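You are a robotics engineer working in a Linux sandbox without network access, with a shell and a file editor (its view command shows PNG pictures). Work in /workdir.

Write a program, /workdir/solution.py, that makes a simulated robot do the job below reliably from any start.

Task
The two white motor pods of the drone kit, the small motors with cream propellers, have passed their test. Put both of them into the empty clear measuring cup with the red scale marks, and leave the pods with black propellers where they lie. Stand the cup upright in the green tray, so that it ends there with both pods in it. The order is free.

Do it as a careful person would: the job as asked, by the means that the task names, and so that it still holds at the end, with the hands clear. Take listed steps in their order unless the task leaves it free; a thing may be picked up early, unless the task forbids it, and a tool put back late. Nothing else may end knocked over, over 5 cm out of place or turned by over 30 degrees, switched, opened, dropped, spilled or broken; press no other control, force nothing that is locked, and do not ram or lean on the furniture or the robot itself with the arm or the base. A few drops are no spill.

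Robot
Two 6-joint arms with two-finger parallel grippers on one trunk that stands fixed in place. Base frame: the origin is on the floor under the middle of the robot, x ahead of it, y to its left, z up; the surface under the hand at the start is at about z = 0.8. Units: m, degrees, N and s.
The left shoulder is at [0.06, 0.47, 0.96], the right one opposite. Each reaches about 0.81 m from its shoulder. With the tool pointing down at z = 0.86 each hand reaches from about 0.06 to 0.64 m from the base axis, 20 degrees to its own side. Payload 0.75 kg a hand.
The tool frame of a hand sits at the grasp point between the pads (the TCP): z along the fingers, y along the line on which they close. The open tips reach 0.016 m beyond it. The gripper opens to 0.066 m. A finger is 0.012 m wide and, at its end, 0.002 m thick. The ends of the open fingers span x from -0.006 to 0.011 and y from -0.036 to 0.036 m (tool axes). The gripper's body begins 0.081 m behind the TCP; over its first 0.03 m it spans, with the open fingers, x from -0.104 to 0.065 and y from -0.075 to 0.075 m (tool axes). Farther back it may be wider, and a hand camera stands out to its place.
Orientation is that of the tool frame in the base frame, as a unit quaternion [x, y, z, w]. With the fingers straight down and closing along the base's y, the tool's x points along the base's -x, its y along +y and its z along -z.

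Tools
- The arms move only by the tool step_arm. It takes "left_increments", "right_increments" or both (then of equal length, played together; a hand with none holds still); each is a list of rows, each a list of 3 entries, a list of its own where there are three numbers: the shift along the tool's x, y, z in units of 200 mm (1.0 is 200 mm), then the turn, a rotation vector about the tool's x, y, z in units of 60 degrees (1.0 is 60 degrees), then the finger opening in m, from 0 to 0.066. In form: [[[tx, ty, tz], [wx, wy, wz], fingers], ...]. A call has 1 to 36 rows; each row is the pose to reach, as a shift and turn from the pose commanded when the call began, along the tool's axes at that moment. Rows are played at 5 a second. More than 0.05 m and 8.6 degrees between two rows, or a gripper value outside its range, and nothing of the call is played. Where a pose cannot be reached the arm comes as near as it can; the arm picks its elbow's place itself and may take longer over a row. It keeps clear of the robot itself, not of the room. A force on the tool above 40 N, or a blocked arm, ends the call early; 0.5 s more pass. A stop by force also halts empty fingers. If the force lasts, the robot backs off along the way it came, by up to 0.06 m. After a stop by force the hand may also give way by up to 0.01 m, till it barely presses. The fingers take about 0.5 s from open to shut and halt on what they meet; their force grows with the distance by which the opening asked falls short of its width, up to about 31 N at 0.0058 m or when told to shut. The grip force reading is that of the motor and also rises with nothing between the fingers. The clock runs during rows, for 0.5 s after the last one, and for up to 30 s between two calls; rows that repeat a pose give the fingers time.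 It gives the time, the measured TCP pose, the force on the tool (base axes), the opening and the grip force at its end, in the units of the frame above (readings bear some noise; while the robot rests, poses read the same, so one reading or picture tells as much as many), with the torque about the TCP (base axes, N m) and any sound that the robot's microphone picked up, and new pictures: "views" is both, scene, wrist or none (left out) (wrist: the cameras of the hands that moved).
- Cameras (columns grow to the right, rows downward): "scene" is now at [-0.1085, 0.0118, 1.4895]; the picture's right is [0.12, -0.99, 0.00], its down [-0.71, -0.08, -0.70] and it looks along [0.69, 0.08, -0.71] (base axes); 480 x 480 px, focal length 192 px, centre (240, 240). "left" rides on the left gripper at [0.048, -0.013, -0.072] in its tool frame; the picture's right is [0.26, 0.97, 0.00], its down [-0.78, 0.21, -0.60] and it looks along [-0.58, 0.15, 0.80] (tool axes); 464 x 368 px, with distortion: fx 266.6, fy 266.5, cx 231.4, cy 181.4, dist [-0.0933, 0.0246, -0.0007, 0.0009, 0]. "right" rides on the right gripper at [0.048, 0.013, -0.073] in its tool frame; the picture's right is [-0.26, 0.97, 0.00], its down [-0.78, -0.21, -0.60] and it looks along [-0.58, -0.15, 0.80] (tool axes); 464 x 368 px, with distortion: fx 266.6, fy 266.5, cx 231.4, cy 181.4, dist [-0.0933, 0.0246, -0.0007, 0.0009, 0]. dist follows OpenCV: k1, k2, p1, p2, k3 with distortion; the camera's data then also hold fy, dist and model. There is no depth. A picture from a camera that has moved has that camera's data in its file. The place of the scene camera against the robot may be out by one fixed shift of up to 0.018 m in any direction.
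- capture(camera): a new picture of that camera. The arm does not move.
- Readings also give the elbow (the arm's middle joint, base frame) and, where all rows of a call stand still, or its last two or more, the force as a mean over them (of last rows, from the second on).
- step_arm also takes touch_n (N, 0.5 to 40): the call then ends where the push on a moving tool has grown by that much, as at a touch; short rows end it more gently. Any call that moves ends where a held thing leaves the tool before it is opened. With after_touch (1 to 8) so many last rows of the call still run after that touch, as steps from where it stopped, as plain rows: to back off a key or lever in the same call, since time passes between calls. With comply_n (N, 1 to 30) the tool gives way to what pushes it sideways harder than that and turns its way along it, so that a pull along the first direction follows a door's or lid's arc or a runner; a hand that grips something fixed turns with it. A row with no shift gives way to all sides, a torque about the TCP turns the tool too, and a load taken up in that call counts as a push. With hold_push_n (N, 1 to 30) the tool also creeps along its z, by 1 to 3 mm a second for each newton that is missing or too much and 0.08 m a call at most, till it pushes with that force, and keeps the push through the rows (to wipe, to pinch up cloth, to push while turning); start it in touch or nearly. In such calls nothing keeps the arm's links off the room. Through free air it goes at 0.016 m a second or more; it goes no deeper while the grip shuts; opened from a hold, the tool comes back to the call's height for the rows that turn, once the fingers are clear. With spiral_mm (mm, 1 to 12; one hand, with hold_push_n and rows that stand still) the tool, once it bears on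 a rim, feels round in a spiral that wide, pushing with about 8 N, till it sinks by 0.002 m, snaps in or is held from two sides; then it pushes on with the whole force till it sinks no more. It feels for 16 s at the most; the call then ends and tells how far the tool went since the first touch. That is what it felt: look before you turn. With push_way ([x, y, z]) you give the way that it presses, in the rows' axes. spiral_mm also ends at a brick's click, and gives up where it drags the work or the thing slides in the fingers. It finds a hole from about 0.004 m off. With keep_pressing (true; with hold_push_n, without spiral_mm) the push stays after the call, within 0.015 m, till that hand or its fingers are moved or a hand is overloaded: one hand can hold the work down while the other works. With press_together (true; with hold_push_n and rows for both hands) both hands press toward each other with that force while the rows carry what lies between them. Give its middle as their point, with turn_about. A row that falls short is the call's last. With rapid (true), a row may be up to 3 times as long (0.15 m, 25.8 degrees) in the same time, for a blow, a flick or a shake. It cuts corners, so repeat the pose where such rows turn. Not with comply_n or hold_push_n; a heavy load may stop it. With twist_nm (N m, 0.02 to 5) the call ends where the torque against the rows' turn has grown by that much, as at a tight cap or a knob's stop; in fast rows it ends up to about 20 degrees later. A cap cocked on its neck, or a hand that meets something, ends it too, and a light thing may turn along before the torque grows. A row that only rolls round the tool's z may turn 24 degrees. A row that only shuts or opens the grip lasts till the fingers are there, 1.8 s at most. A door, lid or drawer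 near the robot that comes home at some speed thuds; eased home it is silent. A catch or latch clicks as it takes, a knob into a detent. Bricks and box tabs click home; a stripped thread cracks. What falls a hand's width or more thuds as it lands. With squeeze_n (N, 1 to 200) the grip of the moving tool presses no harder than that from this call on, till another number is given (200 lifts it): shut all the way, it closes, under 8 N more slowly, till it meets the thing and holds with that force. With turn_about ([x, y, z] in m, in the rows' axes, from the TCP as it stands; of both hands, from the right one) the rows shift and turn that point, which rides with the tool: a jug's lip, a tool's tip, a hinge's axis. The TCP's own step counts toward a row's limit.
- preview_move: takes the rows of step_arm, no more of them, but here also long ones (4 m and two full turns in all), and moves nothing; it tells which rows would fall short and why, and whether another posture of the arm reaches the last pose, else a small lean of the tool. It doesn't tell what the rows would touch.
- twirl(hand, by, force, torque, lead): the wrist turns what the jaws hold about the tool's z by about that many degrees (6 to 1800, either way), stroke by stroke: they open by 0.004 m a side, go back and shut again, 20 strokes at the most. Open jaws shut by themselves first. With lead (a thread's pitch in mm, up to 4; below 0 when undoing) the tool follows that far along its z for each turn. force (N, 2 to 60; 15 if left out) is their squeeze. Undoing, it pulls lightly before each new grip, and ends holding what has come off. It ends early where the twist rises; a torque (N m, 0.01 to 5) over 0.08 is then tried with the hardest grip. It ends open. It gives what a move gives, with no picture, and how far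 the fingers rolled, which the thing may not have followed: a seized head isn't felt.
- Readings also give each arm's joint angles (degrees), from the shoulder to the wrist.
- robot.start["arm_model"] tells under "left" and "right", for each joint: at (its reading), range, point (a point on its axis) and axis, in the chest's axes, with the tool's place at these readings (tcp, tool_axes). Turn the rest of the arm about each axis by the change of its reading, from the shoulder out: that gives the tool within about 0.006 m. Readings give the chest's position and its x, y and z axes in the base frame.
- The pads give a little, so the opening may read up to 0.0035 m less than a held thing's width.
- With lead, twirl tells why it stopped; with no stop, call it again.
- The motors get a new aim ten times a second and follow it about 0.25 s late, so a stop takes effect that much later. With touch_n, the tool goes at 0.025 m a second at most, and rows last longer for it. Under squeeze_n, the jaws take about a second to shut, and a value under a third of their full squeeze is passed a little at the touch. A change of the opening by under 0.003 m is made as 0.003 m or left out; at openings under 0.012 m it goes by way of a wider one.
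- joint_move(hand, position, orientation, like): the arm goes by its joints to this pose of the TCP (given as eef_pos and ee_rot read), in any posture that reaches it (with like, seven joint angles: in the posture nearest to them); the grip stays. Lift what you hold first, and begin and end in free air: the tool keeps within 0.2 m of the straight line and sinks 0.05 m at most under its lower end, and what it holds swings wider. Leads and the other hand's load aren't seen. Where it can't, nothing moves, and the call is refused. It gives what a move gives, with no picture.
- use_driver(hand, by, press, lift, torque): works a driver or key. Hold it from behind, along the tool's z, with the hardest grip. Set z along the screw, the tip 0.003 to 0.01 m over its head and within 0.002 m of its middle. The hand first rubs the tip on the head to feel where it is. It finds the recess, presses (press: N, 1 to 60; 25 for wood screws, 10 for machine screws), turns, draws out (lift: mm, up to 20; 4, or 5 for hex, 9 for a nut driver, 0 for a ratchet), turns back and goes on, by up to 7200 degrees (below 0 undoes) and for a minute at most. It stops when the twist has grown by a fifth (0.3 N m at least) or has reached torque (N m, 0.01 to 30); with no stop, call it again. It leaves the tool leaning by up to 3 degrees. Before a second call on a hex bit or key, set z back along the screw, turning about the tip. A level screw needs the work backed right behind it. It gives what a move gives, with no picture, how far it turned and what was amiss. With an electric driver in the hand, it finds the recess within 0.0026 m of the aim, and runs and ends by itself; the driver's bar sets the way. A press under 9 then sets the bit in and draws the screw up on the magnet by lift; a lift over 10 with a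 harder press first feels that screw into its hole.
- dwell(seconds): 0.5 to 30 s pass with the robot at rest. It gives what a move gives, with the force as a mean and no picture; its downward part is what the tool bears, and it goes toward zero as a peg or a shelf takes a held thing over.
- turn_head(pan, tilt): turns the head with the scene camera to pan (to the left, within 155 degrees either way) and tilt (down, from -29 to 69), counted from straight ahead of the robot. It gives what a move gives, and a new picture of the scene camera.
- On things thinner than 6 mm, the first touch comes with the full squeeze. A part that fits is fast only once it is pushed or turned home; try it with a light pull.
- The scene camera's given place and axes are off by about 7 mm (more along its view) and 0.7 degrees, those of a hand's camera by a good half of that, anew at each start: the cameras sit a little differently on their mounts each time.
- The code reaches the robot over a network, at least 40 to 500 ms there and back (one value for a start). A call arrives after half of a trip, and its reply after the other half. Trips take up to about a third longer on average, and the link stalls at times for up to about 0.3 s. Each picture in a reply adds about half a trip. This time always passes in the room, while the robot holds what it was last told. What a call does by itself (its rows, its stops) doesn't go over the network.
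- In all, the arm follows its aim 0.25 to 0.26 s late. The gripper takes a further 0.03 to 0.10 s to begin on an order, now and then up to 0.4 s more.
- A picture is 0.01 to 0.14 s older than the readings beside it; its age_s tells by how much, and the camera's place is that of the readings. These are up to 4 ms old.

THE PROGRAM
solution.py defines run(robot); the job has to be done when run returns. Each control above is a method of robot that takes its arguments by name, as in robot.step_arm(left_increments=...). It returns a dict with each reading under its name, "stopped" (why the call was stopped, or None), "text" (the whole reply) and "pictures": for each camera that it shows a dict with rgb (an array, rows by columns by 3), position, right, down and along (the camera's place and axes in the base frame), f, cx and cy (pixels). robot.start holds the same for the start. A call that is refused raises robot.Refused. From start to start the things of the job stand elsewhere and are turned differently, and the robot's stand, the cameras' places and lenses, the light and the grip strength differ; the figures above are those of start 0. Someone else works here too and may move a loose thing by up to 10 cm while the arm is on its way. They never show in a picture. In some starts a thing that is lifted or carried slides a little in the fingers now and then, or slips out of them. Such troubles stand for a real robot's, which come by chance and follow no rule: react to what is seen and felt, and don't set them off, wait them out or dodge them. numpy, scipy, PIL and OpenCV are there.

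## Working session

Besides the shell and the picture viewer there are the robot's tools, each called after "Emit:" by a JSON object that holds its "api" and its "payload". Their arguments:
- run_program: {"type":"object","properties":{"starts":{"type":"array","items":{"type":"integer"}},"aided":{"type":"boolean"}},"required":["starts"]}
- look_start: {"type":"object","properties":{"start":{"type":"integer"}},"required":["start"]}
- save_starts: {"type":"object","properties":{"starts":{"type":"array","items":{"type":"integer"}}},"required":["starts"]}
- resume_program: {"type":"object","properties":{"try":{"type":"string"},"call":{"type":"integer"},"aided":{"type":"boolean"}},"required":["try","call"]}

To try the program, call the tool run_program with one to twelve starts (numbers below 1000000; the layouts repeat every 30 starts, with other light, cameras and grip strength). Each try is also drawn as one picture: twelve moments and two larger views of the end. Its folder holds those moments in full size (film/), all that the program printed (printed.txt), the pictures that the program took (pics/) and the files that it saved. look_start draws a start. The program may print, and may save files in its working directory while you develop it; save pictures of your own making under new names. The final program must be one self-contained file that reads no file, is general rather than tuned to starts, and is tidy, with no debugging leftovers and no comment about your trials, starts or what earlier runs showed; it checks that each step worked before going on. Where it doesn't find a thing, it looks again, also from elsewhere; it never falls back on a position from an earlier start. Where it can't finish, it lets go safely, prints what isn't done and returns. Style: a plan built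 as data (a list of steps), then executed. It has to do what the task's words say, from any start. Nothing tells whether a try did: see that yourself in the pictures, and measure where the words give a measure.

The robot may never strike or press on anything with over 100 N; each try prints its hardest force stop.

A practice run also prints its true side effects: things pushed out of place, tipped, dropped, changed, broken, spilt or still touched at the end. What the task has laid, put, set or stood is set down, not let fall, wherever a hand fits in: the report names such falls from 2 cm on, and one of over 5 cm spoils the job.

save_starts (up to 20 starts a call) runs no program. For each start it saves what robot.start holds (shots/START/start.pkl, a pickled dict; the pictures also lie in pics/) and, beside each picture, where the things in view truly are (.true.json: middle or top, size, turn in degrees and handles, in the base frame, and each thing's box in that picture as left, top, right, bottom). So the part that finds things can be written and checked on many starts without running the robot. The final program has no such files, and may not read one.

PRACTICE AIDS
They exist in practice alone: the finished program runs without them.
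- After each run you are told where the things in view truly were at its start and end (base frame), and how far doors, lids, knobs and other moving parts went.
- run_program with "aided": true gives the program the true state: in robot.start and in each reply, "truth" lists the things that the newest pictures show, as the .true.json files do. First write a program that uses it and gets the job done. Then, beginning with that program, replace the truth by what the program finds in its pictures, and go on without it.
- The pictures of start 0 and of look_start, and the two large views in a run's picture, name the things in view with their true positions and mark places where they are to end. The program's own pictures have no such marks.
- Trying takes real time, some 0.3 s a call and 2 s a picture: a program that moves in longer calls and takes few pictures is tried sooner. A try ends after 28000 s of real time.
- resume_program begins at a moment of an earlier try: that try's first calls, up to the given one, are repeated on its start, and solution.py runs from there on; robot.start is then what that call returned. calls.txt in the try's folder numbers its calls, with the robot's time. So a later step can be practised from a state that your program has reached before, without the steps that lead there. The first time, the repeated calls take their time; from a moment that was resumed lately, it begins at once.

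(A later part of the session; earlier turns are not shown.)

```bash
cd /workdir; cat src/g_plans.py
```

```text
# ---------------------------------------------------------------- choosing grasps and releases

PINCH_OPENING, RELEASE_OPENING, STAND_OFF = 0.016, 0.010, 0.03


def clearance(places, axes, opening, balls):
    """For each tool pose the least distance between the hand and these balls."""
    if not len(balls) or not len(places):
        return np.full(len(places), 1.0)
    return np.array([(hand_clearance((balls[:, :3] - place) @ frame, opening) - balls[:, 3]).min()
                     for place, frame in zip(places, axes)])


def plan_pinch(arm, pod, obstacles, least_gap):
    """The tool pose that pinches one end of a pod's guard, with the pod's body in view of the camera, or None."""
    end, where, slant, depth = every([-1, 1], [45, 48, 51], np.radians(np.arange(55, 131, 5)), [0.004, 0.005])
    ahead, closing = np.c_[np.cos(slant), -end * np.sin(slant), 0 * end], -end[:, None] * UP
    axes = pod.axes @ np.stack([np.cross(closing, ahead), closing, ahead], -1)
    places = pod.at(guard_arc(end * where) + ahead * (depth - TIP)[:, None])
    backs = [places - back * axes[..., 2] for back in (0.0, 0.5 * STAND_OFF, STAND_OFF)]
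    room = np.min([arm.ease(spots, axes) for spots in (places, backs[2], places + 0.07 * UP)], 0)
    fingers, body = hand_heights(places, axes, PINCH_OPENING)
    fine = np.flatnonzero((room > 3) & (fingers > 0.003) & (body > 0.025) & (axes[:, 2, 2] < -0.1))
    others = np.min([clearance(spots[fine], axes[fine], PINCH_OPENING, obstacles) for spots in backs], 0)
    own = np.min([clearance(places[fine], axes[fine], opening, pod.balls()[25:]) for opening in (0.003, PINCH_OPENING)], 0)
    score = 1000 * np.minimum(others, 0.005) + 1500 * np.minimum(own, 0.002) + 0.25 * np.minimum(room[fine], 16)
    score += (500 * depth - 0.15 * np.abs(where - 48) - 2.5 * np.abs(slant - np.pi / 2))[fine]
    score[(others < least_gap) | (own < -0.002)] = -np.inf
    return (places[fine[score.argmax()]], axes[fine[score.argmax()]]) if np.isfinite(score).any() else None


def plan_lift(pod, obstacles):
    """The upward direction in which a pod comes free of its neighbours best."""
    azimuth, tilt = every(np.arange(0, 360, 30), [0, 12, 24, 36])
    ways = (turn(2, azimuth) @ turn(1, tilt))[..., 2]
    if not len(obstacles):
        return UP
    balls, tree = pod.balls(), cKDTree(obstacles[:, :3])
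    apart, nearest = tree.query(balls[:, :3] + ways[:, None, None] * np.linspace(0.003, 0.045, 15)[:, None, None])
    gaps = (apart - balls[:, 3] - obstacles[nearest, 3]).min(-1)
    return ways[np.argmax(np.minimum(gaps, 0.004).mean(1) - 0.00002 * tilt)]


BALL_SIZES = np.array([1.2, 2.2, 4.0, 5.8])


def rest_heights(contents):
    """For balls of each size, on a millimetre grid round the cup's axis: the height at which they come to rest."""
    x, y = np.meshgrid(np.arange(-110, 111.0), np.arange(-110, 111.0), indexing="ij")
    out, maps = np.hypot(x, y), []
    foot, rim, top = 1000 * (CUP_FOOT - CUP_WALL), 1000 * (CUP_RIM - CUP_WALL), 1000 * CUP_HEIGHT
    for size in BALL_SIZES + 0.5:
        on_rim = top + 0.8 * np.sqrt(np.maximum(size ** 2 - np.maximum(np.abs(out - rim - 0.5) - 0.5, 0) ** 2, 0))
        height = np.where(out < rim - size, (out + size - foot) * top / (rim - foot), np.where(out < rim + 1 + size, on_rim, 0))
        for ball in contents:
            overlap = (size + ball[3]) ** 2 - (x - ball[0]) ** 2 - (y - ball[1]) ** 2
            height = np.where(overlap > 0, np.maximum(height, ball[2] + 0.8 * np.sqrt(np.abs(overlap))), height)
        maps.append(height)
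    return np.array(maps, np.float32)


class Release:
    """Finds how a held pod (given in the tool frame) sinks deepest into the cup, beside what is already there."""

    def __init__(self, arm, held, cup, contents, obstacles):
        self.arm, self.held, self.cup, self.obstacles = arm, held, cup, obstacles
        heights = rest_heights(1000 * (balls_of(contents) - np.r_[cup.place, 0]))
        self.windows = np.lib.stride_tricks.sliding_window_view(heights, (35, 35), (1, 2))
        back, across, side = every([0.001, 0.004, 0.007, 0.01, 0.014, 0.018, 0.024], np.linspace(-1, 1, 5), [-1, 1])
        half, outer = (np.interp(back, FINGER[:, 0], FINGER[:, n]) for n in (1, 3))
        fingers = np.c_[across * (half - 0.001), side * (RELEASE_OPENING / 2 + outer - 0.0014), TIP - back, 0 * back + 0.0012]
        self.balance = held.at(POD_BALANCE)
        self.balls = 1000 * (np.r_[held.balls(), fingers] - np.r_[self.balance, 0])

    def room(self, axes):
        """Joint room with these tool axes, from over the cup down into it and out again."""
        places = self.cup.place + 0.07 * UP - axes @ self.balance
        room = np.min([self.arm.ease(places + way, axes) for way in (0.0, 0.07 * UP, -0.04 * axes[..., 2])], 0)
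        return np.where((hand_heights(places, axes, RELEASE_OPENING)[1] > 0.025) & (axes[..., 2, 2] < -0.17), room, -90)

    def sink(self, axes):
        """For these tool axes: the cost (about the pod's height in millimetres) of the best place, and that place."""
        points = self.balls[:, :3] @ axes.T
        cell, size = np.rint(points[:, :2]).astype(int) + 110 - 17, np.abs(self.balls[:, 3:] - BALL_SIZES).argmin(1)
        height = (self.windows[size, cell[:, 0], cell[:, 1]] - points[:, 2, None, None].astype(np.float32)).max(0)
        height = cv2.GaussianBlur(height, (0, 0), 1.2)
        x, y = np.mgrid[-17:18, -17:18]
        middle = 1000 * axes @ (self.held.at(POD_MIDDLE) - self.balance)
        cost = height + 0.5 * middle[2] + np.maximum(np.hypot(x, y) - 14, 0)
        cost += np.maximum(np.hypot(x + middle[0], y + middle[1]) - 14, 0)
        best = np.unravel_index(cost.argmin(), cost.shape)
        return cost[best], self.cup.place + np.array([x[best], y[best], height[best]]) / 1000 - axes @ self.balance

    def best(self, axes, extra):
        """The best tool pose with one of these tool axes, each with an extra cost."""
        room, found = self.room(axes), []
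        for n in np.flatnonzero(room > 4):
            cost, place = self.sink(axes[n])
            found.append((cost + extra[n] + 0.2 * max(12 - room[n], 0), place, axes[n]))
        for _, place, frame in sorted(found, key=lambda entry: entry[0]):
            if clearance([place, place - 0.04 * frame[:, 2]], [frame] * 2, RELEASE_OPENING, self.obstacles).min() > 0.01:
                return place, frame
        raise Trouble("no way to bring a pod into the cup")

    def anywhere(self, first):
        """The best pose of all; for the first pod, one that leaves the arm room to turn for the second."""
        yaw, forth, sideways = every(np.arange(0, 360, 10), np.radians(np.arange(-32, 33, 8)), np.radians(np.arange(6, 47, 8)))
        hand = np.sign(self.held.axes[1, 2])
        axes = turn(2, yaw) @ spin(np.c_[-hand * sideways, forth, 0 * yaw]) @ self.held.axes.T
        later = np.min([self.room(turn(2, hand * degrees) @ axes) for degrees in (-45, -25, 10)], 0)
        return self.best(axes, first * 0.15 * np.clip(20 - later, 0, 30))

    def near(self, axes, degrees):
        """The best pose with tool axes close to these."""
        turns = np.radians(np.transpose(every(*[[-degrees, 0, degrees]] * 3)))
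        return self.best(spin(turns) @ axes, 4 * np.linalg.norm(turns, axis=1))


CUP_LIFT = TRAY_HEIGHT + 0.014


def plan_carry(arm, cup, goal, contents, obstacles, walls):
    """Tool poses that take the cup from the side and set it down at the goal, turned as suits the arm."""
    height, tilt, roll, azimuth = every([0.04, 0.046, 0.052], np.arange(35, 76, 5), [0, 180], np.arange(0, 360, 10))
    axes = tool_axes(azimuth, tilt, roll)
    ends = [place + height[:, None] * UP for place in (cup.place, goal)]
    rooms = [np.min([arm.ease(places + way, axes) for way in (0.0, CUP_LIFT * UP, -0.06 * axes[..., 2])], 0) for places in ends]
    rooms[0][hand_heights(ends[0], axes, WIDE_OPEN)[1] < 0.012] = -90
    own, found = balls_of([cup] + contents), []
    for n in np.flatnonzero(rooms[0] > 4):
        way_in = ends[0][n] - np.arange(0, 0.07, 0.015)[:, None] * axes[n, :, 2]
        gap = min(clearance(way_in, [axes[n]] * 5, WIDE_OPEN, np.r_[own, obstacles]).min(),
                  clearance(way_in[:1], [axes[n]], 2 * cup_radius(height[n]), balls_of(contents))[0] + 0.001)
        for m in range(n - n % 36, n - n % 36 + 36):
            turned = abs((azimuth[m] - azimuth[n] + 180) % 360 - 180)
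            if gap > -0.001 and rooms[1][m] > 2 and turned <= 90:
                score = 2000 * min(gap, 0.004) + 0.3 * min(rooms[0][n], 15) + 0.4 * min(rooms[1][m], 15) + 100 * height[n]
                found.append((score - 0.02 * turned, n, m))
    for _, n, m in sorted(found, reverse=True)[:3000]:
        start, end = (ends[0][n] + CUP_LIFT * UP, axes[n]), (ends[1][m] + CUP_LIFT * UP, axes[m])
        way = arm.eye.joints_for(*between(start, end, np.linspace(0, 1, 40)))
        if joint_room(way).min() > 2 and np.abs(np.diff(way, axis=0)).max() < 9:
            if clearance([ends[1][m]], [axes[m]], WIDE_OPEN, walls)[0] > 0.004:
                return (ends[0][n], axes[n]), (ends[1][m], axes[m])
    raise Trouble("no way to carry the cup to the tray")
```

```bash
cd /workdir; cat src/h_job.py
```

```text
# ---------------------------------------------------------------- the job

SURVEY = np.array([[20, 12, 85, 0, 53, -150], [35, -10, 110, 0, 70, -50], [50, -15, 118, 0, 65, 60],
                   [60, -18, 119, 0, 48, 150], [55, -3, 104, 0, 49, 150], [75, 19, 79, 0, 42, 150],
                   [62, 19, 79, 0, 42, 150], [48, 19, 79, 0, 42, 150], [32, 19, 79, 0, 42, 150]], float)
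BENCH_MIDDLE, BENCH_HALF = np.array([0.5, 0.1]), 0.36
ON_THE_BENCH, IN_THE_CUP = (0.0, 0.062), (0.03, 0.13)
CLEAR_CUP, LEAST_CUP, LEAST_TRAY = 0.58, 0.48, 0.55


def note(*values):
    pass


class Job:
    """What is known of the bench, and the actions that the plan is made of. None stands for: to be looked at."""

    def __init__(self, robot):
        self.arm, self.other_arm = Arm(robot, "left"), Arm(robot, "right")
        self.eye, self.overview, self.surveys, self.overview_searched = self.arm.eye, None, 0, False
        self.cup, self.cup_hint, self.doubted_cup = None, None, None
        self.tray, self.tray_hint = None, None
        self.loose, self.contents, self.unseen, self.pod_hints = [], [], [], []
        self.held, self.carry, self.taken_at = None, None, None
        self.withdrawn = False

    # What holds at present

    def arm_aside(self):
        return self.other_arm.q[0] < 8

    def surveyed(self):
        return self.overview is not None

    def cup_known(self):
        return self.cup is not None

    def pods_known(self):
        return sum(pod.white for pod in self.loose + self.contents) + (self.held is not None) >= 2

    def is_in(self, pod):
        middles = pod.at(np.array([POD_MIDDLE, POD_BALANCE])) - self.cup.place
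        return middles[:, 2].max() < CUP_HEIGHT - 0.002 and np.hypot(*middles[:, :2].T).max() < CUP_FOOT

    def loaded(self, count):
        return sum(pod.white and self.is_in(pod) for pod in self.contents) >= count

    def picked(self, count):
        return self.held is not None or self.loaded(count)

    def tray_known(self):
        return self.tray is not None

    def cup_in_tray(self):
        return self.tray.spare(self.cup.place) > -0.003

    def cup_taken(self):
        return self.carry is not None or self.cup_in_tray()

    # Looking

    def visit(self, postures):
        """A picture from each of these postures."""
        views = []
        for q in postures:
            self.arm.travel(q)
            views.append(self.arm.hide_load(self.arm.look(learn=True)))
        self.eye.calibrate()
        return views

    def get_clear(self):
        self.arm.rise()
        if self.held is None:
            self.arm.opening = WIDE_OPEN

    def look_around(self, target, distance, slant, count):
        self.get_clear()
        return self.visit(self.arm.tour(target, distance, slant, count))

    def make_room(self):
        self.other_arm.travel(np.r_[5.0, self.other_arm.q[1:]])

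    def survey(self):
        self.get_clear()
        postures = SURVEY + (0, -9, 6)[self.surveys % 3] * np.eye(6)[0]
        self.overview = self.visit(postures[:4]) + self.visit(postures[4:])
        self.surveys, self.overview_searched = self.surveys + 1, False

    def floor_at(self, place):
        return TABLE + TRAY_FLOOR * (self.tray_hint is not None and self.tray_hint.spare(place) > -0.01)

    def inspect_cup(self):
        if self.cup_hint is None:
            self.cup_hint = locate_cup(self.overview, BENCH_MIDDLE - [0.1, 0], 0.32).place
        near, floor = self.cup_hint, self.floor_at(self.cup_hint)
        views = self.look_around(near + 0.05 * UP, 0.2, 45, 5)
        cup, lately = locate_cup(views, near, 0.13, floor), locate_cup(views[-2:], near, 0.13, floor)
        note("cup", cup.place, cup.score, "lately", lately.place, lately.score)
        if lately.score > CLEAR_CUP + 0.05 and np.linalg.norm(lately.place - cup.place) > 0.004:
            cup, views = lately, None
        elif cup.score < CLEAR_CUP and self.contents + self.unseen:
            cup = self.cup_by_contents(views, near, floor) or cup
        if cup.score < LEAST_CUP:
            self.cup_hint = self.overview = None
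            raise Trouble("the cup is not to be seen")
        for pod in self.contents + self.unseen:
            pod.place = pod.place + cup.place - near
        self.cup_hint = cup.place
        if views is None or np.linalg.norm(cup.place - near) > 0.04:
            raise Trouble("the cup has been moved")
        if self.contents + self.unseen:
            self.find_contents(views, cup)
        self.cup = cup

    def cup_by_contents(self, views, near, floor):
        """Against some backgrounds the cup hardly shows, but the pods that it holds aloft do."""
        expected = self.contents + self.unseen
        pods = recognise_pods(views, expected)
        if pods:
            shifts = [min((pod.place - other.place for other in expected), key=np.linalg.norm) for pod in pods]
            cup = locate_cup(views, near + np.mean(shifts, 0), 0.003, floor)
        else:
            pods = detect_pods(views, near, 0.12, (0.05, 0.13), [], len(expected))
            middles = [pod.at(POD_MIDDLE) for pod in pods if pod.at(POD_MIDDLE)[2] > TABLE + 0.045]
            cup = locate_cup(views, np.mean(middles, 0), 0.012, floor) if middles else None
        note("cup by pods", cup and cup.place, cup and cup.score, pods)
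        return cup and Cup(cup.place, CLEAR_CUP)

    def find_contents(self, views, cup):
        expected = self.contents + self.unseen
        for distance in (0.16, 0.2, None):
            found = recognise_pods(views, expected)
            found += detect_pods(views, cup.place, 0.05, IN_THE_CUP, found, len(expected) - len(found))
            found = [pod for pod in found if np.linalg.norm((pod.at(POD_BALANCE) - cup.place)[:2]) < 0.04]
            note("contents", found)
            if len(found) == len(expected) or distance is None:
                break
            views = views + self.look_around(cup.place + 0.075 * UP, distance, 55, 4)
        expected.sort(key=lambda pod: min((np.linalg.norm(pod.place - other.place) for other in found), default=0))
        self.contents, self.unseen = found, expected[len(found):]
        if self.unseen:
            self.pod_hints.append(np.r_[cup.place[:2], TABLE + 0.02])

    def find_pods(self):
        if not self.pod_hints and self.overview_searched:
            self.overview = self.cup = None
            raise Trouble("a white pod is not to be seen")
        if not self.pod_hints:
            self.pod_hints, self.overview_searched = likely_pod_spots(self.overview, BENCH_MIDDLE, BENCH_HALF)[:3], True
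        spot, views = self.pod_hints.pop(0), []
        for distance in (0.21, 0.26):
            views += self.look_around(spot, distance, 50, 6)
            away = [pod for pod in self.loose if np.abs(pod.at(POD_MIDDLE) - spot)[:2].max() > 0.1]
            found = recognise_pods(views, [pod for pod in self.loose if pod not in away])
            found += detect_pods(views, spot, 0.12, ON_THE_BENCH, self.contents + found)
            note("pods at", spot, found)
            self.loose = found + [pod for pod in away if not any(pod.overlaps(other) for other in found)]
            if self.pods_known():
                self.pod_hints, self.unseen = [], []
                return

    def find_tray(self):
        near = self.tray_hint or locate_tray(self.overview, BENCH_MIDDLE - [0.1, 0.1], 0.32)
        tray = locate_tray(self.look_around(near.place + 0.05 * UP, 0.24, 40, 3), near.place, 0.13)
        note("tray", tray.place, tray.yaw, tray.score)
        if tray.score < LEAST_TRAY:
            self.tray_hint = self.overview = None
            raise Trouble("the green tray is not to be seen")
        self.tray = self.tray_hint = tray

    def confirm_cup(self, view):
        """Check in passing that the cup stands where it stood, unless a closer look has just settled such a doubt."""
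        evidence = self.cup.shows(view) + max((pod.guard_shows(view) for pod in self.contents), default=0.0)
        note("confirm", evidence, self.cup.shows(view))
        settled = self.doubted_cup is not None and np.linalg.norm(self.doubted_cup - self.cup.place) < 0.003
        if evidence < 0.6 and not settled:
            self.doubted_cup, self.cup = self.cup.place, None
            raise Trouble("the cup may have been moved")

    def glance_at_cup(self, bound_for):
        """Look down at the cup from close by the posture that the arm is bound for."""
        q, _, strain = self.arm.outlooks(self.cup.place + 0.04 * UP, 0.19, 50)
        self.arm.travel(q[np.argmin(strain + 0.01 * np.abs(q - bound_for).max(1))], 0.025)
        view = self.arm.look()
        if self.held is not None:
            self.check_held(view)
        self.confirm_cup(self.arm.hide_load(view))

    # The pods

    def obstacles(self, apart=()):
        things = self.loose + self.contents + [self.cup, self.tray_hint]
        return balls_of(thing for thing in things if thing is not None and thing not in apart)

    def lose_track(self, pod):
        """Forget where a pod lies, so that it is looked for again."""
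        if pod in self.contents:
            self.cup = None
        else:
            self.loose.remove(pod)
            self.pod_hints = [np.r_[pod.at(POD_MIDDLE)[:2], TABLE + 0.02]]

    def choose_pod(self):
        """A pod that has not gone right into the cup, else the nearest white one that can be taken."""
        if all(self.is_in(pod) for pod in self.contents):
            pods = sorted((pod for pod in self.loose if pod.white), key=lambda pod: pod.place[0])
        else:
            pods = [max(self.contents, key=lambda pod: pod.at(POD_MIDDLE)[2])]
        for least_gap in (0.0005, -0.003):
            for pod in pods:
                if pinch := plan_pinch(self.arm, pod, self.obstacles([pod]), least_gap):
                    return pod, pinch
        self.lose_track(pods[0])
        raise Trouble("no way to reach a pod's guard")

    def pick_pod(self):
        arm = self.arm
        pod, (place, axes) = self.choose_pod()
        ready = place - STAND_OFF * axes[:, 2]
        arm.rise()
        arm.opening = PINCH_OPENING
        arm.travel(self.eye.joints_for(ready + 0.06 * UP, axes))
        arm.slide((ready, axes))
        arm.settle((ready, axes))
        view, pinched = arm.look(), place + TIP * axes[:, 2]
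        again = pod.copy().fit([view], (3, 2, 1), pod.keep_near(0.002))
        shift = np.cross(again.at((pinched - pod.place) @ pod.axes) - pinched, unit(pinched - view.place))
        note("ready", again, "shift", np.linalg.norm(shift), again.shows([view], *again.parts()))
        if again.score < 0.12 or np.linalg.norm(shift) > 0.005:
            self.lose_track(pod)
            raise Trouble("a pod has been moved")
        arm.slide((place - 0.008 * axes[:, 2], axes), 0.005)
        arm.slide((place, axes), 0.004)
        arm.settle((place, axes))
        arm.grip(0.0, 8, squeeze_n=200)
        note("shut", arm.width)
        if not 0.0012 < arm.width < 0.006:
            arm.let_go(PINCH_OPENING)
            arm.slide((ready, axes), 0.005)
            self.lose_track(pod)
            raise Trouble("the fingers missed a pod's guard")
        way = plan_lift(pod, self.obstacles([pod]))
        (self.contents if pod in self.contents else self.loose).remove(pod)
        self.taken_at = arm.pose
        self.hold(pod.carried(undone(arm.pose)))
        arm.slide((place + 0.045 * way, axes), 0.005)
        arm.rise()
        self.check_held(arm.look())

    def hold(self, held):
        self.held, self.arm.load, self.arm.least_width = held, held.balls(), 0.001

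    def check_held(self, view):
        """See how the pod now sits in the fingers."""
        pose = self.arm.pose
        pod = self.held.carried(pose)
        pod.fit([view], (4, 3, 2, 1), pod.keep_near(0.003, pose[0] + (TIP - 0.004) * pose[1][:, 2]))
        note("held", pod, "was", self.held.carried(pose))
        self.hold(pod.carried(undone(pose)))

    def release_planner(self):
        return Release(self.arm, self.held, self.cup, self.contents, self.obstacles([self.cup] + self.contents))

    def put_pod(self):
        arm = self.arm
        place, axes = self.release_planner().anywhere(not self.contents)
        top = balls_of([self.cup] + self.contents)[:, 2].max() - TABLE
        over = place + (top + 0.012 - arm.load_height(place, axes)) * UP
        self.glance_at_cup(self.eye.joints_for(over, axes))
        arm.travel(self.eye.joints_for(over + 0.02 * UP, axes), 0.025)
        arm.slide((over, axes))
        self.check_held(arm.look())
        place, axes = self.release_planner().near(axes, 4)
        arm.slide((np.r_[place[:2], over[2]], axes))
        arm.settle((np.r_[place[:2], over[2]], axes))
        for above in (0.03, 0.012):
            arm.slide((place + above * UP, axes), 0.005)
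        view = arm.look()
        self.check_held(view)
        self.confirm_cup(arm.hide_load(view))
        arm.slide((place + 0.001 * UP, axes), 0.003)
        arm.settle((place + 0.001 * UP, axes), tries=2)
        note("release", self.held.carried(arm.pose), arm.look() and "")
        self.contents.append(self.held.carried(arm.pose))
        self.held = self.cup = self.doubted_cup = None
        arm.let_go(RELEASE_OPENING)
        arm.slide((place - 0.025 * axes[:, 2], axes), 0.004)
        arm.slide((place - 0.04 * axes[:, 2] + 0.07 * UP, axes), 0.015)

    # The cup

    def take_cup(self):
        arm = self.arm
        goal, obstacles = self.tray.place + TRAY_FLOOR * UP, self.obstacles([self.cup] + self.contents)
        (place, axes), end = plan_carry(arm, self.cup, goal, self.contents, obstacles, self.tray.balls())
        ready = place - 0.06 * axes[:, 2]
        self.get_clear()
        self.glance_at_cup(self.eye.joints_for(ready + 0.07 * UP, axes))
        arm.travel(self.eye.joints_for(ready + 0.07 * UP, axes))
        arm.slide((ready, axes))
        arm.settle((ready, axes))
        self.confirm_cup(arm.look())
        arm.slide((place - 0.02 * axes[:, 2], axes), 0.006)
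        arm.slide((place, axes), 0.005)
        arm.settle((place, axes))
        arm.grip(0.0, 9, squeeze_n=12)
        note("shut on cup", arm.width, arm.squeeze)
        if not 0.046 < arm.width < 0.06:
            arm.let_go(WIDE_OPEN)
            arm.slide((ready, axes))
            self.cup = None
            raise Trouble("the fingers missed the cup")
        arm.least_width, self.carry, self.taken_at = 0.04, end, (place, axes)

    def move_cup_along(self, pose):
        """Expect the held cup and its pods where they are when the tool has this pose."""
        self.contents = [pod.carried(undone(self.taken_at)).carried(pose) for pod in self.contents]
        self.cup_hint = pose[0] + pose[1] @ ((self.cup.place - self.taken_at[0]) @ self.taken_at[1])
        self.cup = self.tray = self.carry = self.doubted_cup = None

    def set_cup_down(self):
        arm = self.arm
        place, axes = self.carry
        here = arm.pose
        arm.slide((here[0] + CUP_LIFT * UP, here[1]), 0.006)
        arm.look()
        arm.slide((place + CUP_LIFT * UP, axes), 0.012)
        arm.settle((place + CUP_LIFT * UP, axes))
        arm.look()
        arm.slide((place + 0.008 * UP, axes), 0.005)
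        arm.slide((place - 0.001 * UP, axes), 0.003, free=False)
        arm.look()
        self.move_cup_along((place, axes))
        arm.let_go(WIDE_OPEN)
        arm.slide((place - 0.06 * axes[:, 2], axes), 0.006)
        arm.rise()

    def withdraw(self):
        self.arm.rise()
        self.arm.travel(SURVEY[0] * [1, 1, 1, 1, 1, 0])
        self.withdrawn = True

    def recover(self):
        """Take stock after something has slipped out of the fingers."""
        pose = self.arm.pose
        if self.carry is not None:
            self.move_cup_along((np.r_[pose[0][:2], self.taken_at[0][2]], pose[1]))
            self.arm.let_go(WIDE_OPEN)
            self.arm.slide((pose[0] - 0.06 * pose[1][:, 2], pose[1]), 0.006)
        if self.held is not None:
            pod, self.held = self.held.carried(pose), None
            self.pod_hints = [np.r_[pod.at(POD_MIDDLE)[:2], TABLE + 0.02]]
            if self.cup_hint is not None and np.linalg.norm((pod.place - self.cup_hint)[:2]) < 0.08:
                self.unseen, self.cup = self.unseen + [pod], None


# Each step: what it is for, how to tell that this holds, what to do otherwise, and how often that may be tried.
PLAN = [
    ("move the right arm aside", Job.arm_aside, Job.make_room, 2),
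    ("look over the bench", Job.surveyed, Job.survey, 4),
    ("find the cup and see what is in it", Job.cup_known, Job.inspect_cup, 30),
    ("find both white pods", Job.pods_known, Job.find_pods, 14),
    ("pick up a white pod", lambda job: job.picked(1), Job.pick_pod, 8),
    ("put it into the cup", lambda job: job.loaded(1), Job.put_pod, 8),
    ("pick up the other white pod", lambda job: job.picked(2), Job.pick_pod, 10),
    ("put it into the cup as well", lambda job: job.loaded(2), Job.put_pod, 10),
    ("find the green tray", Job.tray_known, Job.find_tray, 12),
    ("take hold of the cup", Job.cup_taken, Job.take_cup, 7),
    ("stand the cup in the tray", Job.cup_in_tray, Job.set_cup_down, 7),
    ("take the hand away", lambda job: job.withdrawn, Job.withdraw, 2),
]


def run(robot):
    """Do the first step of the plan whose result does not hold, again and again, till all of them hold."""
    job, tries = Job(robot), [0] * len(PLAN)
    while (number := next((n for n, step in enumerate(PLAN) if not step[1](job)), None)) is not None:
        purpose, _, action, most = PLAN[number]
        if tries[number] == most:
            print("Not done:", "; ".join(step[0] for step in PLAN[number:-1]))
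            return
        tries[number] += 1
        note("STEP", purpose)
        try:
            action(job)
        except Trouble as trouble:
            print(f"Trying to {purpose}: {trouble}.")
            if isinstance(trouble, Slipped):
                job.recover()
    print("Both white pods are in the cup, and the cup stands in the tray.")
```

```bash
cd /workdir/dev; cat mod.py xlib.py dbg.py mk.sh rp.py sh.py ih.py ih2.py
```

```text
import glob,sys,pickle,time
sys.path.insert(0,'/workdir/dev')
for _f in sorted(glob.glob('/workdir/src/[a-z]_*.py')): exec(compile(open(_f).read(),_f,'exec'))
from data import sheet,load,plot
np.set_printoptions(suppress=True,linewidth=200,precision=4)
def start_of(n): return pickle.load(open(f'/workdir/shots/{n}/start.pkl','rb'))
def q_of(r,side='left'): return inverse(side,np.array(r[side+'_eef_pos']),Rotation.from_quat(r[side+'_ee_rot']).as_matrix())
def show_err(e): return 'dq %s mount %s %s base %s %s'%(e[:6].round(2),(e[6:9]*1000).round(1),np.degrees(e[9:12]).round(2),np.degrees(e[12:14]).round(2),(e[14:]*1000).round(1))

import pickle
LOG=[]
def PRINT(*a):
    with open('out.txt','a') as f: print(*a,file=f)
np.set_printoptions(suppress=True,linewidth=200,precision=4)
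class Spy:
    def __init__(s,robot): s.r=robot; s.start=robot.start; s.Refused=robot.Refused; s.last=robot.start; s.n=0; s.where={}; s.truth=robot.start.get('truth',[])
    def __getattr__(s,name):
        f=getattr(s.r,name)
        def g(**kw):
            r=f(**kw); s.n+=1; LOG.append((name,dict(r),kw))
            if 'left_eef_pos' in r: s.last=r
            if r.get('stopped'): PRINT('STOPPED',s.n,r['stopped'][:90],r.get('left_grip_width'),np.round(r.get('left_joint angles',[])))
            for k in r:
                if 'sound' in k or 'heard' in k or 'micro' in k: PRINT('SOUND',s.n,k,r[k])
            if 'out of reach' in r.get('text','') or 'short' in r.get('text',''): PRINT('SHORT',s.n,[l for l in r['text'].split('\n') if 'short' in l or 'reach' in l])
            if r.get('truth'):
                s.truth=r['truth']
                for t in s.truth:
                    if t['name'] in ('measuring cup','pass tray'):
                        o=s.where.get(t['name']); s.where[t['name']]=t['centre']
                        if o and np.abs(np.subtract(o,t['centre'])).max()>.0025: PRINT('   ## moved',s.n,t['name'],o,t['centre'],t.get('tilt'))
            return r
        return g
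def save(): pickle.dump(LOG,open('log.pkl','wb'))
def tell(spy,names=('white','measuring cup','propeller')):
    for t in spy.truth:
        if any(n in t['name'] for n in names): PRINT('   ',{k:v for k,v in t.items() if k in('name','centre','size','yaw','tilt','axis','now','foot_top_z')})
def rep(tag,arm,pose=None):
    h=arm.pose; r=arm.robot.last
    PRINT(arm.robot.n,tag,h[0],'' if pose is None else ('err',((h[0]-pose[0])*1000).round(1),round(float(angle_between(h[1],pose[1])),1)),'w',arm.width,arm.squeeze,'F',r[arm.side+'_ft_force'],'q',arm.q.round(0))
import time,traceback
_run=run; STATE={}
def _fmt(v):
    if isinstance(v,Pod):
        j=STATE['job']; c=j.cup_hint if j.cup_hint is not None else np.zeros(3)
        s='<%s hub %s z %s b %.0f s %.2f'%('W' if v.white else 'b',v.place.round(4),v.axes[:,2].round(2),v.blade,v.score)
        if np.linalg.norm((v.place-c)[:2])<.06: s+=' mid %s com %s up %s'%(((v.at(POD_MIDDLE)-c)*1000).round(),((v.at(POD_BALANCE)-c)*1000).round(),v.axes[2].round(2))
        return s+'>'
    if isinstance(v,list): return ''.join('\n      '+_fmt(x) for x in v) if v and isinstance(v[0],Pod) else str([_fmt(x) for x in v])
    if isinstance(v,float): return '%.4g'%v
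    return str(v)
NOTES=[]
def _plain(v): return [_plain(x) for x in v] if isinstance(v,list) else dict(v.__dict__) if isinstance(v,(Pod,Cup,Tray)) else v
def note(*values):
    NOTES.append((STATE['spy'].n,_plain(list(values))))
    spy=STATE['spy']; PRINT(spy.n,'t%.0f'%spy.last['t'],*[_fmt(v) for v in values])
    if values[0] in ('release','contents','shut','shut on cup'):
        c=next((t for t in spy.truth if t['name']=='measuring cup'),None)
        if c: PRINT('      TRUE cup',c['centre'],c.get('tilt'),[((np.array(t['centre'])-c['centre']+[0,0,.04])*1000).round().tolist() for t in spy.truth if 'white clock' in t['name']])
    if values[0] in ('release','held','ready') and spy.truth:
        j=STATE['job']; c=next((t for t in spy.truth if t['name']=='measuring cup'),None); pod=values[1]
        P=[t for t in spy.truth if t['name']=='propeller']
        if c and P and j.cup is not None:
            off=j.cup.place+[0,0,.04]-c['centre']; p=min(P,key=lambda t:np.linalg.norm(t['centre']+off-pod.place)); T=j.arm.pose[1]
            PRINT('      hub err(tool)',((p['centre']+off-pod.place)@T*1000).round(1),'axis err',np.degrees(np.cross(pod.axes[:,2],unit(p['axis']))@T).round(1),'q',j.arm.q.round())
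_init=Job.__init__
def _spy_init(self,robot): STATE['job']=self; _init(self,robot)
Job.__init__=_spy_init
_print=print
def print(*a,**k):
    _print(*a,**k)
    if 'file' not in k: PRINT('PRINT',*a)
_add=Eye.add
def _spy_add(self,*a,**k):
    v=_add(self,*a,**k); v.call=STATE['spy'].n; v.truth=STATE['spy'].truth; return v
Eye.add=_spy_add
def run(robot):
    spy=STATE['spy']=Spy(robot); pickle.dump(dict(robot.start),open('start.pkl','wb')); t=time.process_time()
    try: _run(spy)
    except Exception: PRINT(traceback.format_exc()); _print('CRASH')
    finally:
        PRINT('end',spy.n,spy.last['t'],'cpu',time.process_time()-t,STATE['job'].eye.errors); save(); e=STATE['job'].eye
        pickle.dump(dict(errors=e.errors,poses={v.call:(v.place,v.axes) for v in e.views},notes=NOTES),open('eye.pkl','wb'))
#!/bin/sh
cd /workdir/dev; cat ../src/[a-y]_*.py xlib.py "$@" > ../solution.py
from mod import *
import os,lay
def replay(run,cal=(3,8,16),fresh=False):
    f=f'/tmp/rp_{run}.pkl'
    if os.path.exists(f) and not fresh:
        E=pickle.load(open(f,'rb')); return E
    L=pickle.load(open(f'../runs/{run}/log.pkl','rb')); n=int(run.split('start')[1])
    st=pickle.load(open(f'../runs/{run}/start.pkl','rb')) if os.path.exists(f'../runs/{run}/start.pkl') else start_of(n)
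    E=Eye('left',st); w=.066
    for e in L:
        w=e[1].get('left_grip_width',w)
        if e[0]=='capture':
            v=E.add(e[1]["pictures"]["left"],w,True); v.truth=e[1].get('truth')
            if len(E.views)-1 in cal: E.calibrate()
    E.calibrate(); pickle.dump(E,open(f,'wb')); return E
def views_of(run):
    """All left views of a full run, by call number, with the run's last calibration."""
    f=f'/tmp/vw_{run}.pkl'
    if os.path.exists(f): return pickle.load(open(f,'rb'))
    L=pickle.load(open(f'../runs/{run}/log.pkl','rb')); st=pickle.load(open(f'../runs/{run}/start.pkl','rb')); E=Eye('left',st); w=.066; V={}
    saved=pickle.load(open(f'../runs/{run}/eye.pkl','rb')) if os.path.exists(f'../runs/{run}/eye.pkl') else None
    if saved: E.errors=saved['errors']
    for i,e in enumerate(L):
        w=e[1].get('left_grip_width',w)
        if e[0]=='capture' and 'left' in e[1]['pictures']:
            p=e[1]['pictures']['left']; learn=not saved and w>.064 and p['along'][2]<-.5 and len(E.keys)<45
            v=V[i+1]=E.add(p,w,learn=learn); v.truth=e[1].get('truth')
            if learn and len(E.keys) in (4,9,20): E.calibrate()
            if saved and i+1 in saved['poses']: v.place,v.axes=saved['poses'][i+1]
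    if not saved: E.calibrate()
    E.pairs=E.keys=[]
    for v in V.values(): v.marks=None
    pickle.dump((E,V),open(f,'wb')); return E,V
def span(V,a,b): return [v for k,v in V.items() if a<=k<=b]
from mod import *
L=pickle.load(open(f'../runs/{sys.argv[1]}/log.pkl','rb'))
P=[(i+1,c,p['rgb']) for i,e in enumerate(L) for c,p in (e[1].get('pictures') or {}).items() if c!='scene']
want=set()
for part in sys.argv[2].split(','):
    a=[int(x) for x in part.split('-')]; want|=set(range(a[0],a[-1]+1))
P=[p for p in P if p[0] in want]
cols=int(sys.argv[3]) if len(sys.argv)>3 else 4
sheet([p[2] for p in P],cols,label=[f'{p[0]}' for p in P],gamma=0.75,scale=float(sys.argv[4]) if len(sys.argv)>4 else 0.85)
from rp import *
def mkpod(d): return Pod(d['place'],d['axes'],d['blade'],d['white'])
def frame_fit(N,V):
    """2D rigid transform truth->calibrated from cup and white pod hubs."""
    A=[];B=[]
    allP={}
    for v in V.values():
        for t in v.truth or []:
            if t['name']=='propeller' and t['centre'][2]<.83 and t['centre'][0]>.5: allP[tuple(t['centre'])]=1
    for n,v in N:
        if v[0]=='cup' and v[2]>.62:
            k=max(k for k in V if k<=n); c=[t for t in V[k].truth if t['name']=='measuring cup']
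            if c: A.append(c[0]['centre'][:2]); B.append(v[1][:2])
        if v[0]=='pods at':
            for d in v[2]:
                p=min(allP,key=lambda p:np.linalg.norm(d['place']-p))
                if np.linalg.norm(d['place']-p)<.02: A.append(p[:2]); B.append(d['place'][:2])
    A,B=np.array(A),np.array(B); a,b=A-A.mean(0),B-B.mean(0); ang=np.arctan2((a[:,0]*b[:,1]-a[:,1]*b[:,0]).sum(),(a*b).sum())
    R=turn(2,np.degrees(ang)); t=np.r_[B.mean(0),0]-R@np.r_[A.mean(0),0]
    return R,t,np.abs(A@R[:2,:2].T+t[:2]-B).max()
def true_pod(truth,R,t,near):
    P=[x for x in truth if x['name']=='propeller']
    if not P: return None
    p=min(P,key=lambda x:np.linalg.norm(R@x['centre']+t-near.place)); hub=R@p['centre']+t; z=unit(R@p['axis'])
    if np.linalg.norm(hub-near.place)>.015: return None
    return hub,z*np.sign(z@near.axes[:,2])
def episodes(run):
    E,V=views_of(run); N=pickle.load(open(f'../runs/{run}/eye.pkl','rb'))['notes']; R,t,res=frame_fit(N,V); out=[]
    for n,v in N:
        if v[0]=='shut' and v[1]>.0012: out.append([])
        if v[0]=='held': out[-1].append((n,V[n],E.tool_pose(V[n].q),mkpod(v[1]),mkpod(v[3])))
    return E,V,R,t,res,out
RUNS=sorted(os.path.basename(p) for p in glob.glob('../runs/01[68]_*'))
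if __name__=='__main__':
  for run in RUNS:
    E,V,R,t,res,eps=episodes(run); print(run,'frame res %.1f'%(res*1e3))
    for ep in eps:
        prior=ep[0][4].carried(undone(ep[0][2]))
        for n,view,pose,fit,was in ep:
            tp=true_pod(view.truth,R,t,fit)
            if tp is None: continue
            hub=(tp[0]-pose[0])@pose[1]; z=tp[1]@pose[1]; f=fit.carried(undone(pose))
            print('  ',n,'true hub',(hub*1e3).round(1),'z',z.round(2),'| prior err',((prior.place-hub)*1e3).round(1),'%.1f'%np.degrees(np.arccos(min(1,prior.axes[:,2]@z))),'| fit err',((f.place-hub)*1e3).round(1),'%.1f'%np.degrees(np.arccos(min(1,f.axes[:,2]@z))))
        print()
from ih import *
def overlay(view,pod,box=(90,0,290,130),k=4,draw=True):
    x0,y0,x1,y1=box; im=cv2.resize(view.rgb[y0:y1,x0:x1],None,fx=k,fy=k,interpolation=cv2.INTER_CUBIC)
    if draw:
        parts,_=pod.parts(); o=pod.outline(view,parts,0.0)
        for u in view.project(pod.at(o[[0,3]].reshape(-1,3).astype(float))): cv2.circle(im,tuple(((u-[x0,y0]+.5)*k).round().astype(int).tolist()),1,(255,0,0),-1)
    return im
if __name__=='__main__':
  ims=[];lab=[]
  for run,calls in (('018_start45',(91,95,141,145)),('018_start42',(93,124,174,199))):
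    E,V,R,t,res,eps=episodes(run)
    for ep in eps:
        prior=ep[0][4].carried(undone(ep[0][2]))
        for n,view,pose,fit,was in ep:
            if n in calls: ims.append(overlay(view,prior.carried(pose),(80,0,290,150))); lab.append(f'{run} {n}')
  sheet(ims,2,label=lab,gamma=.8,scale=.8)
```

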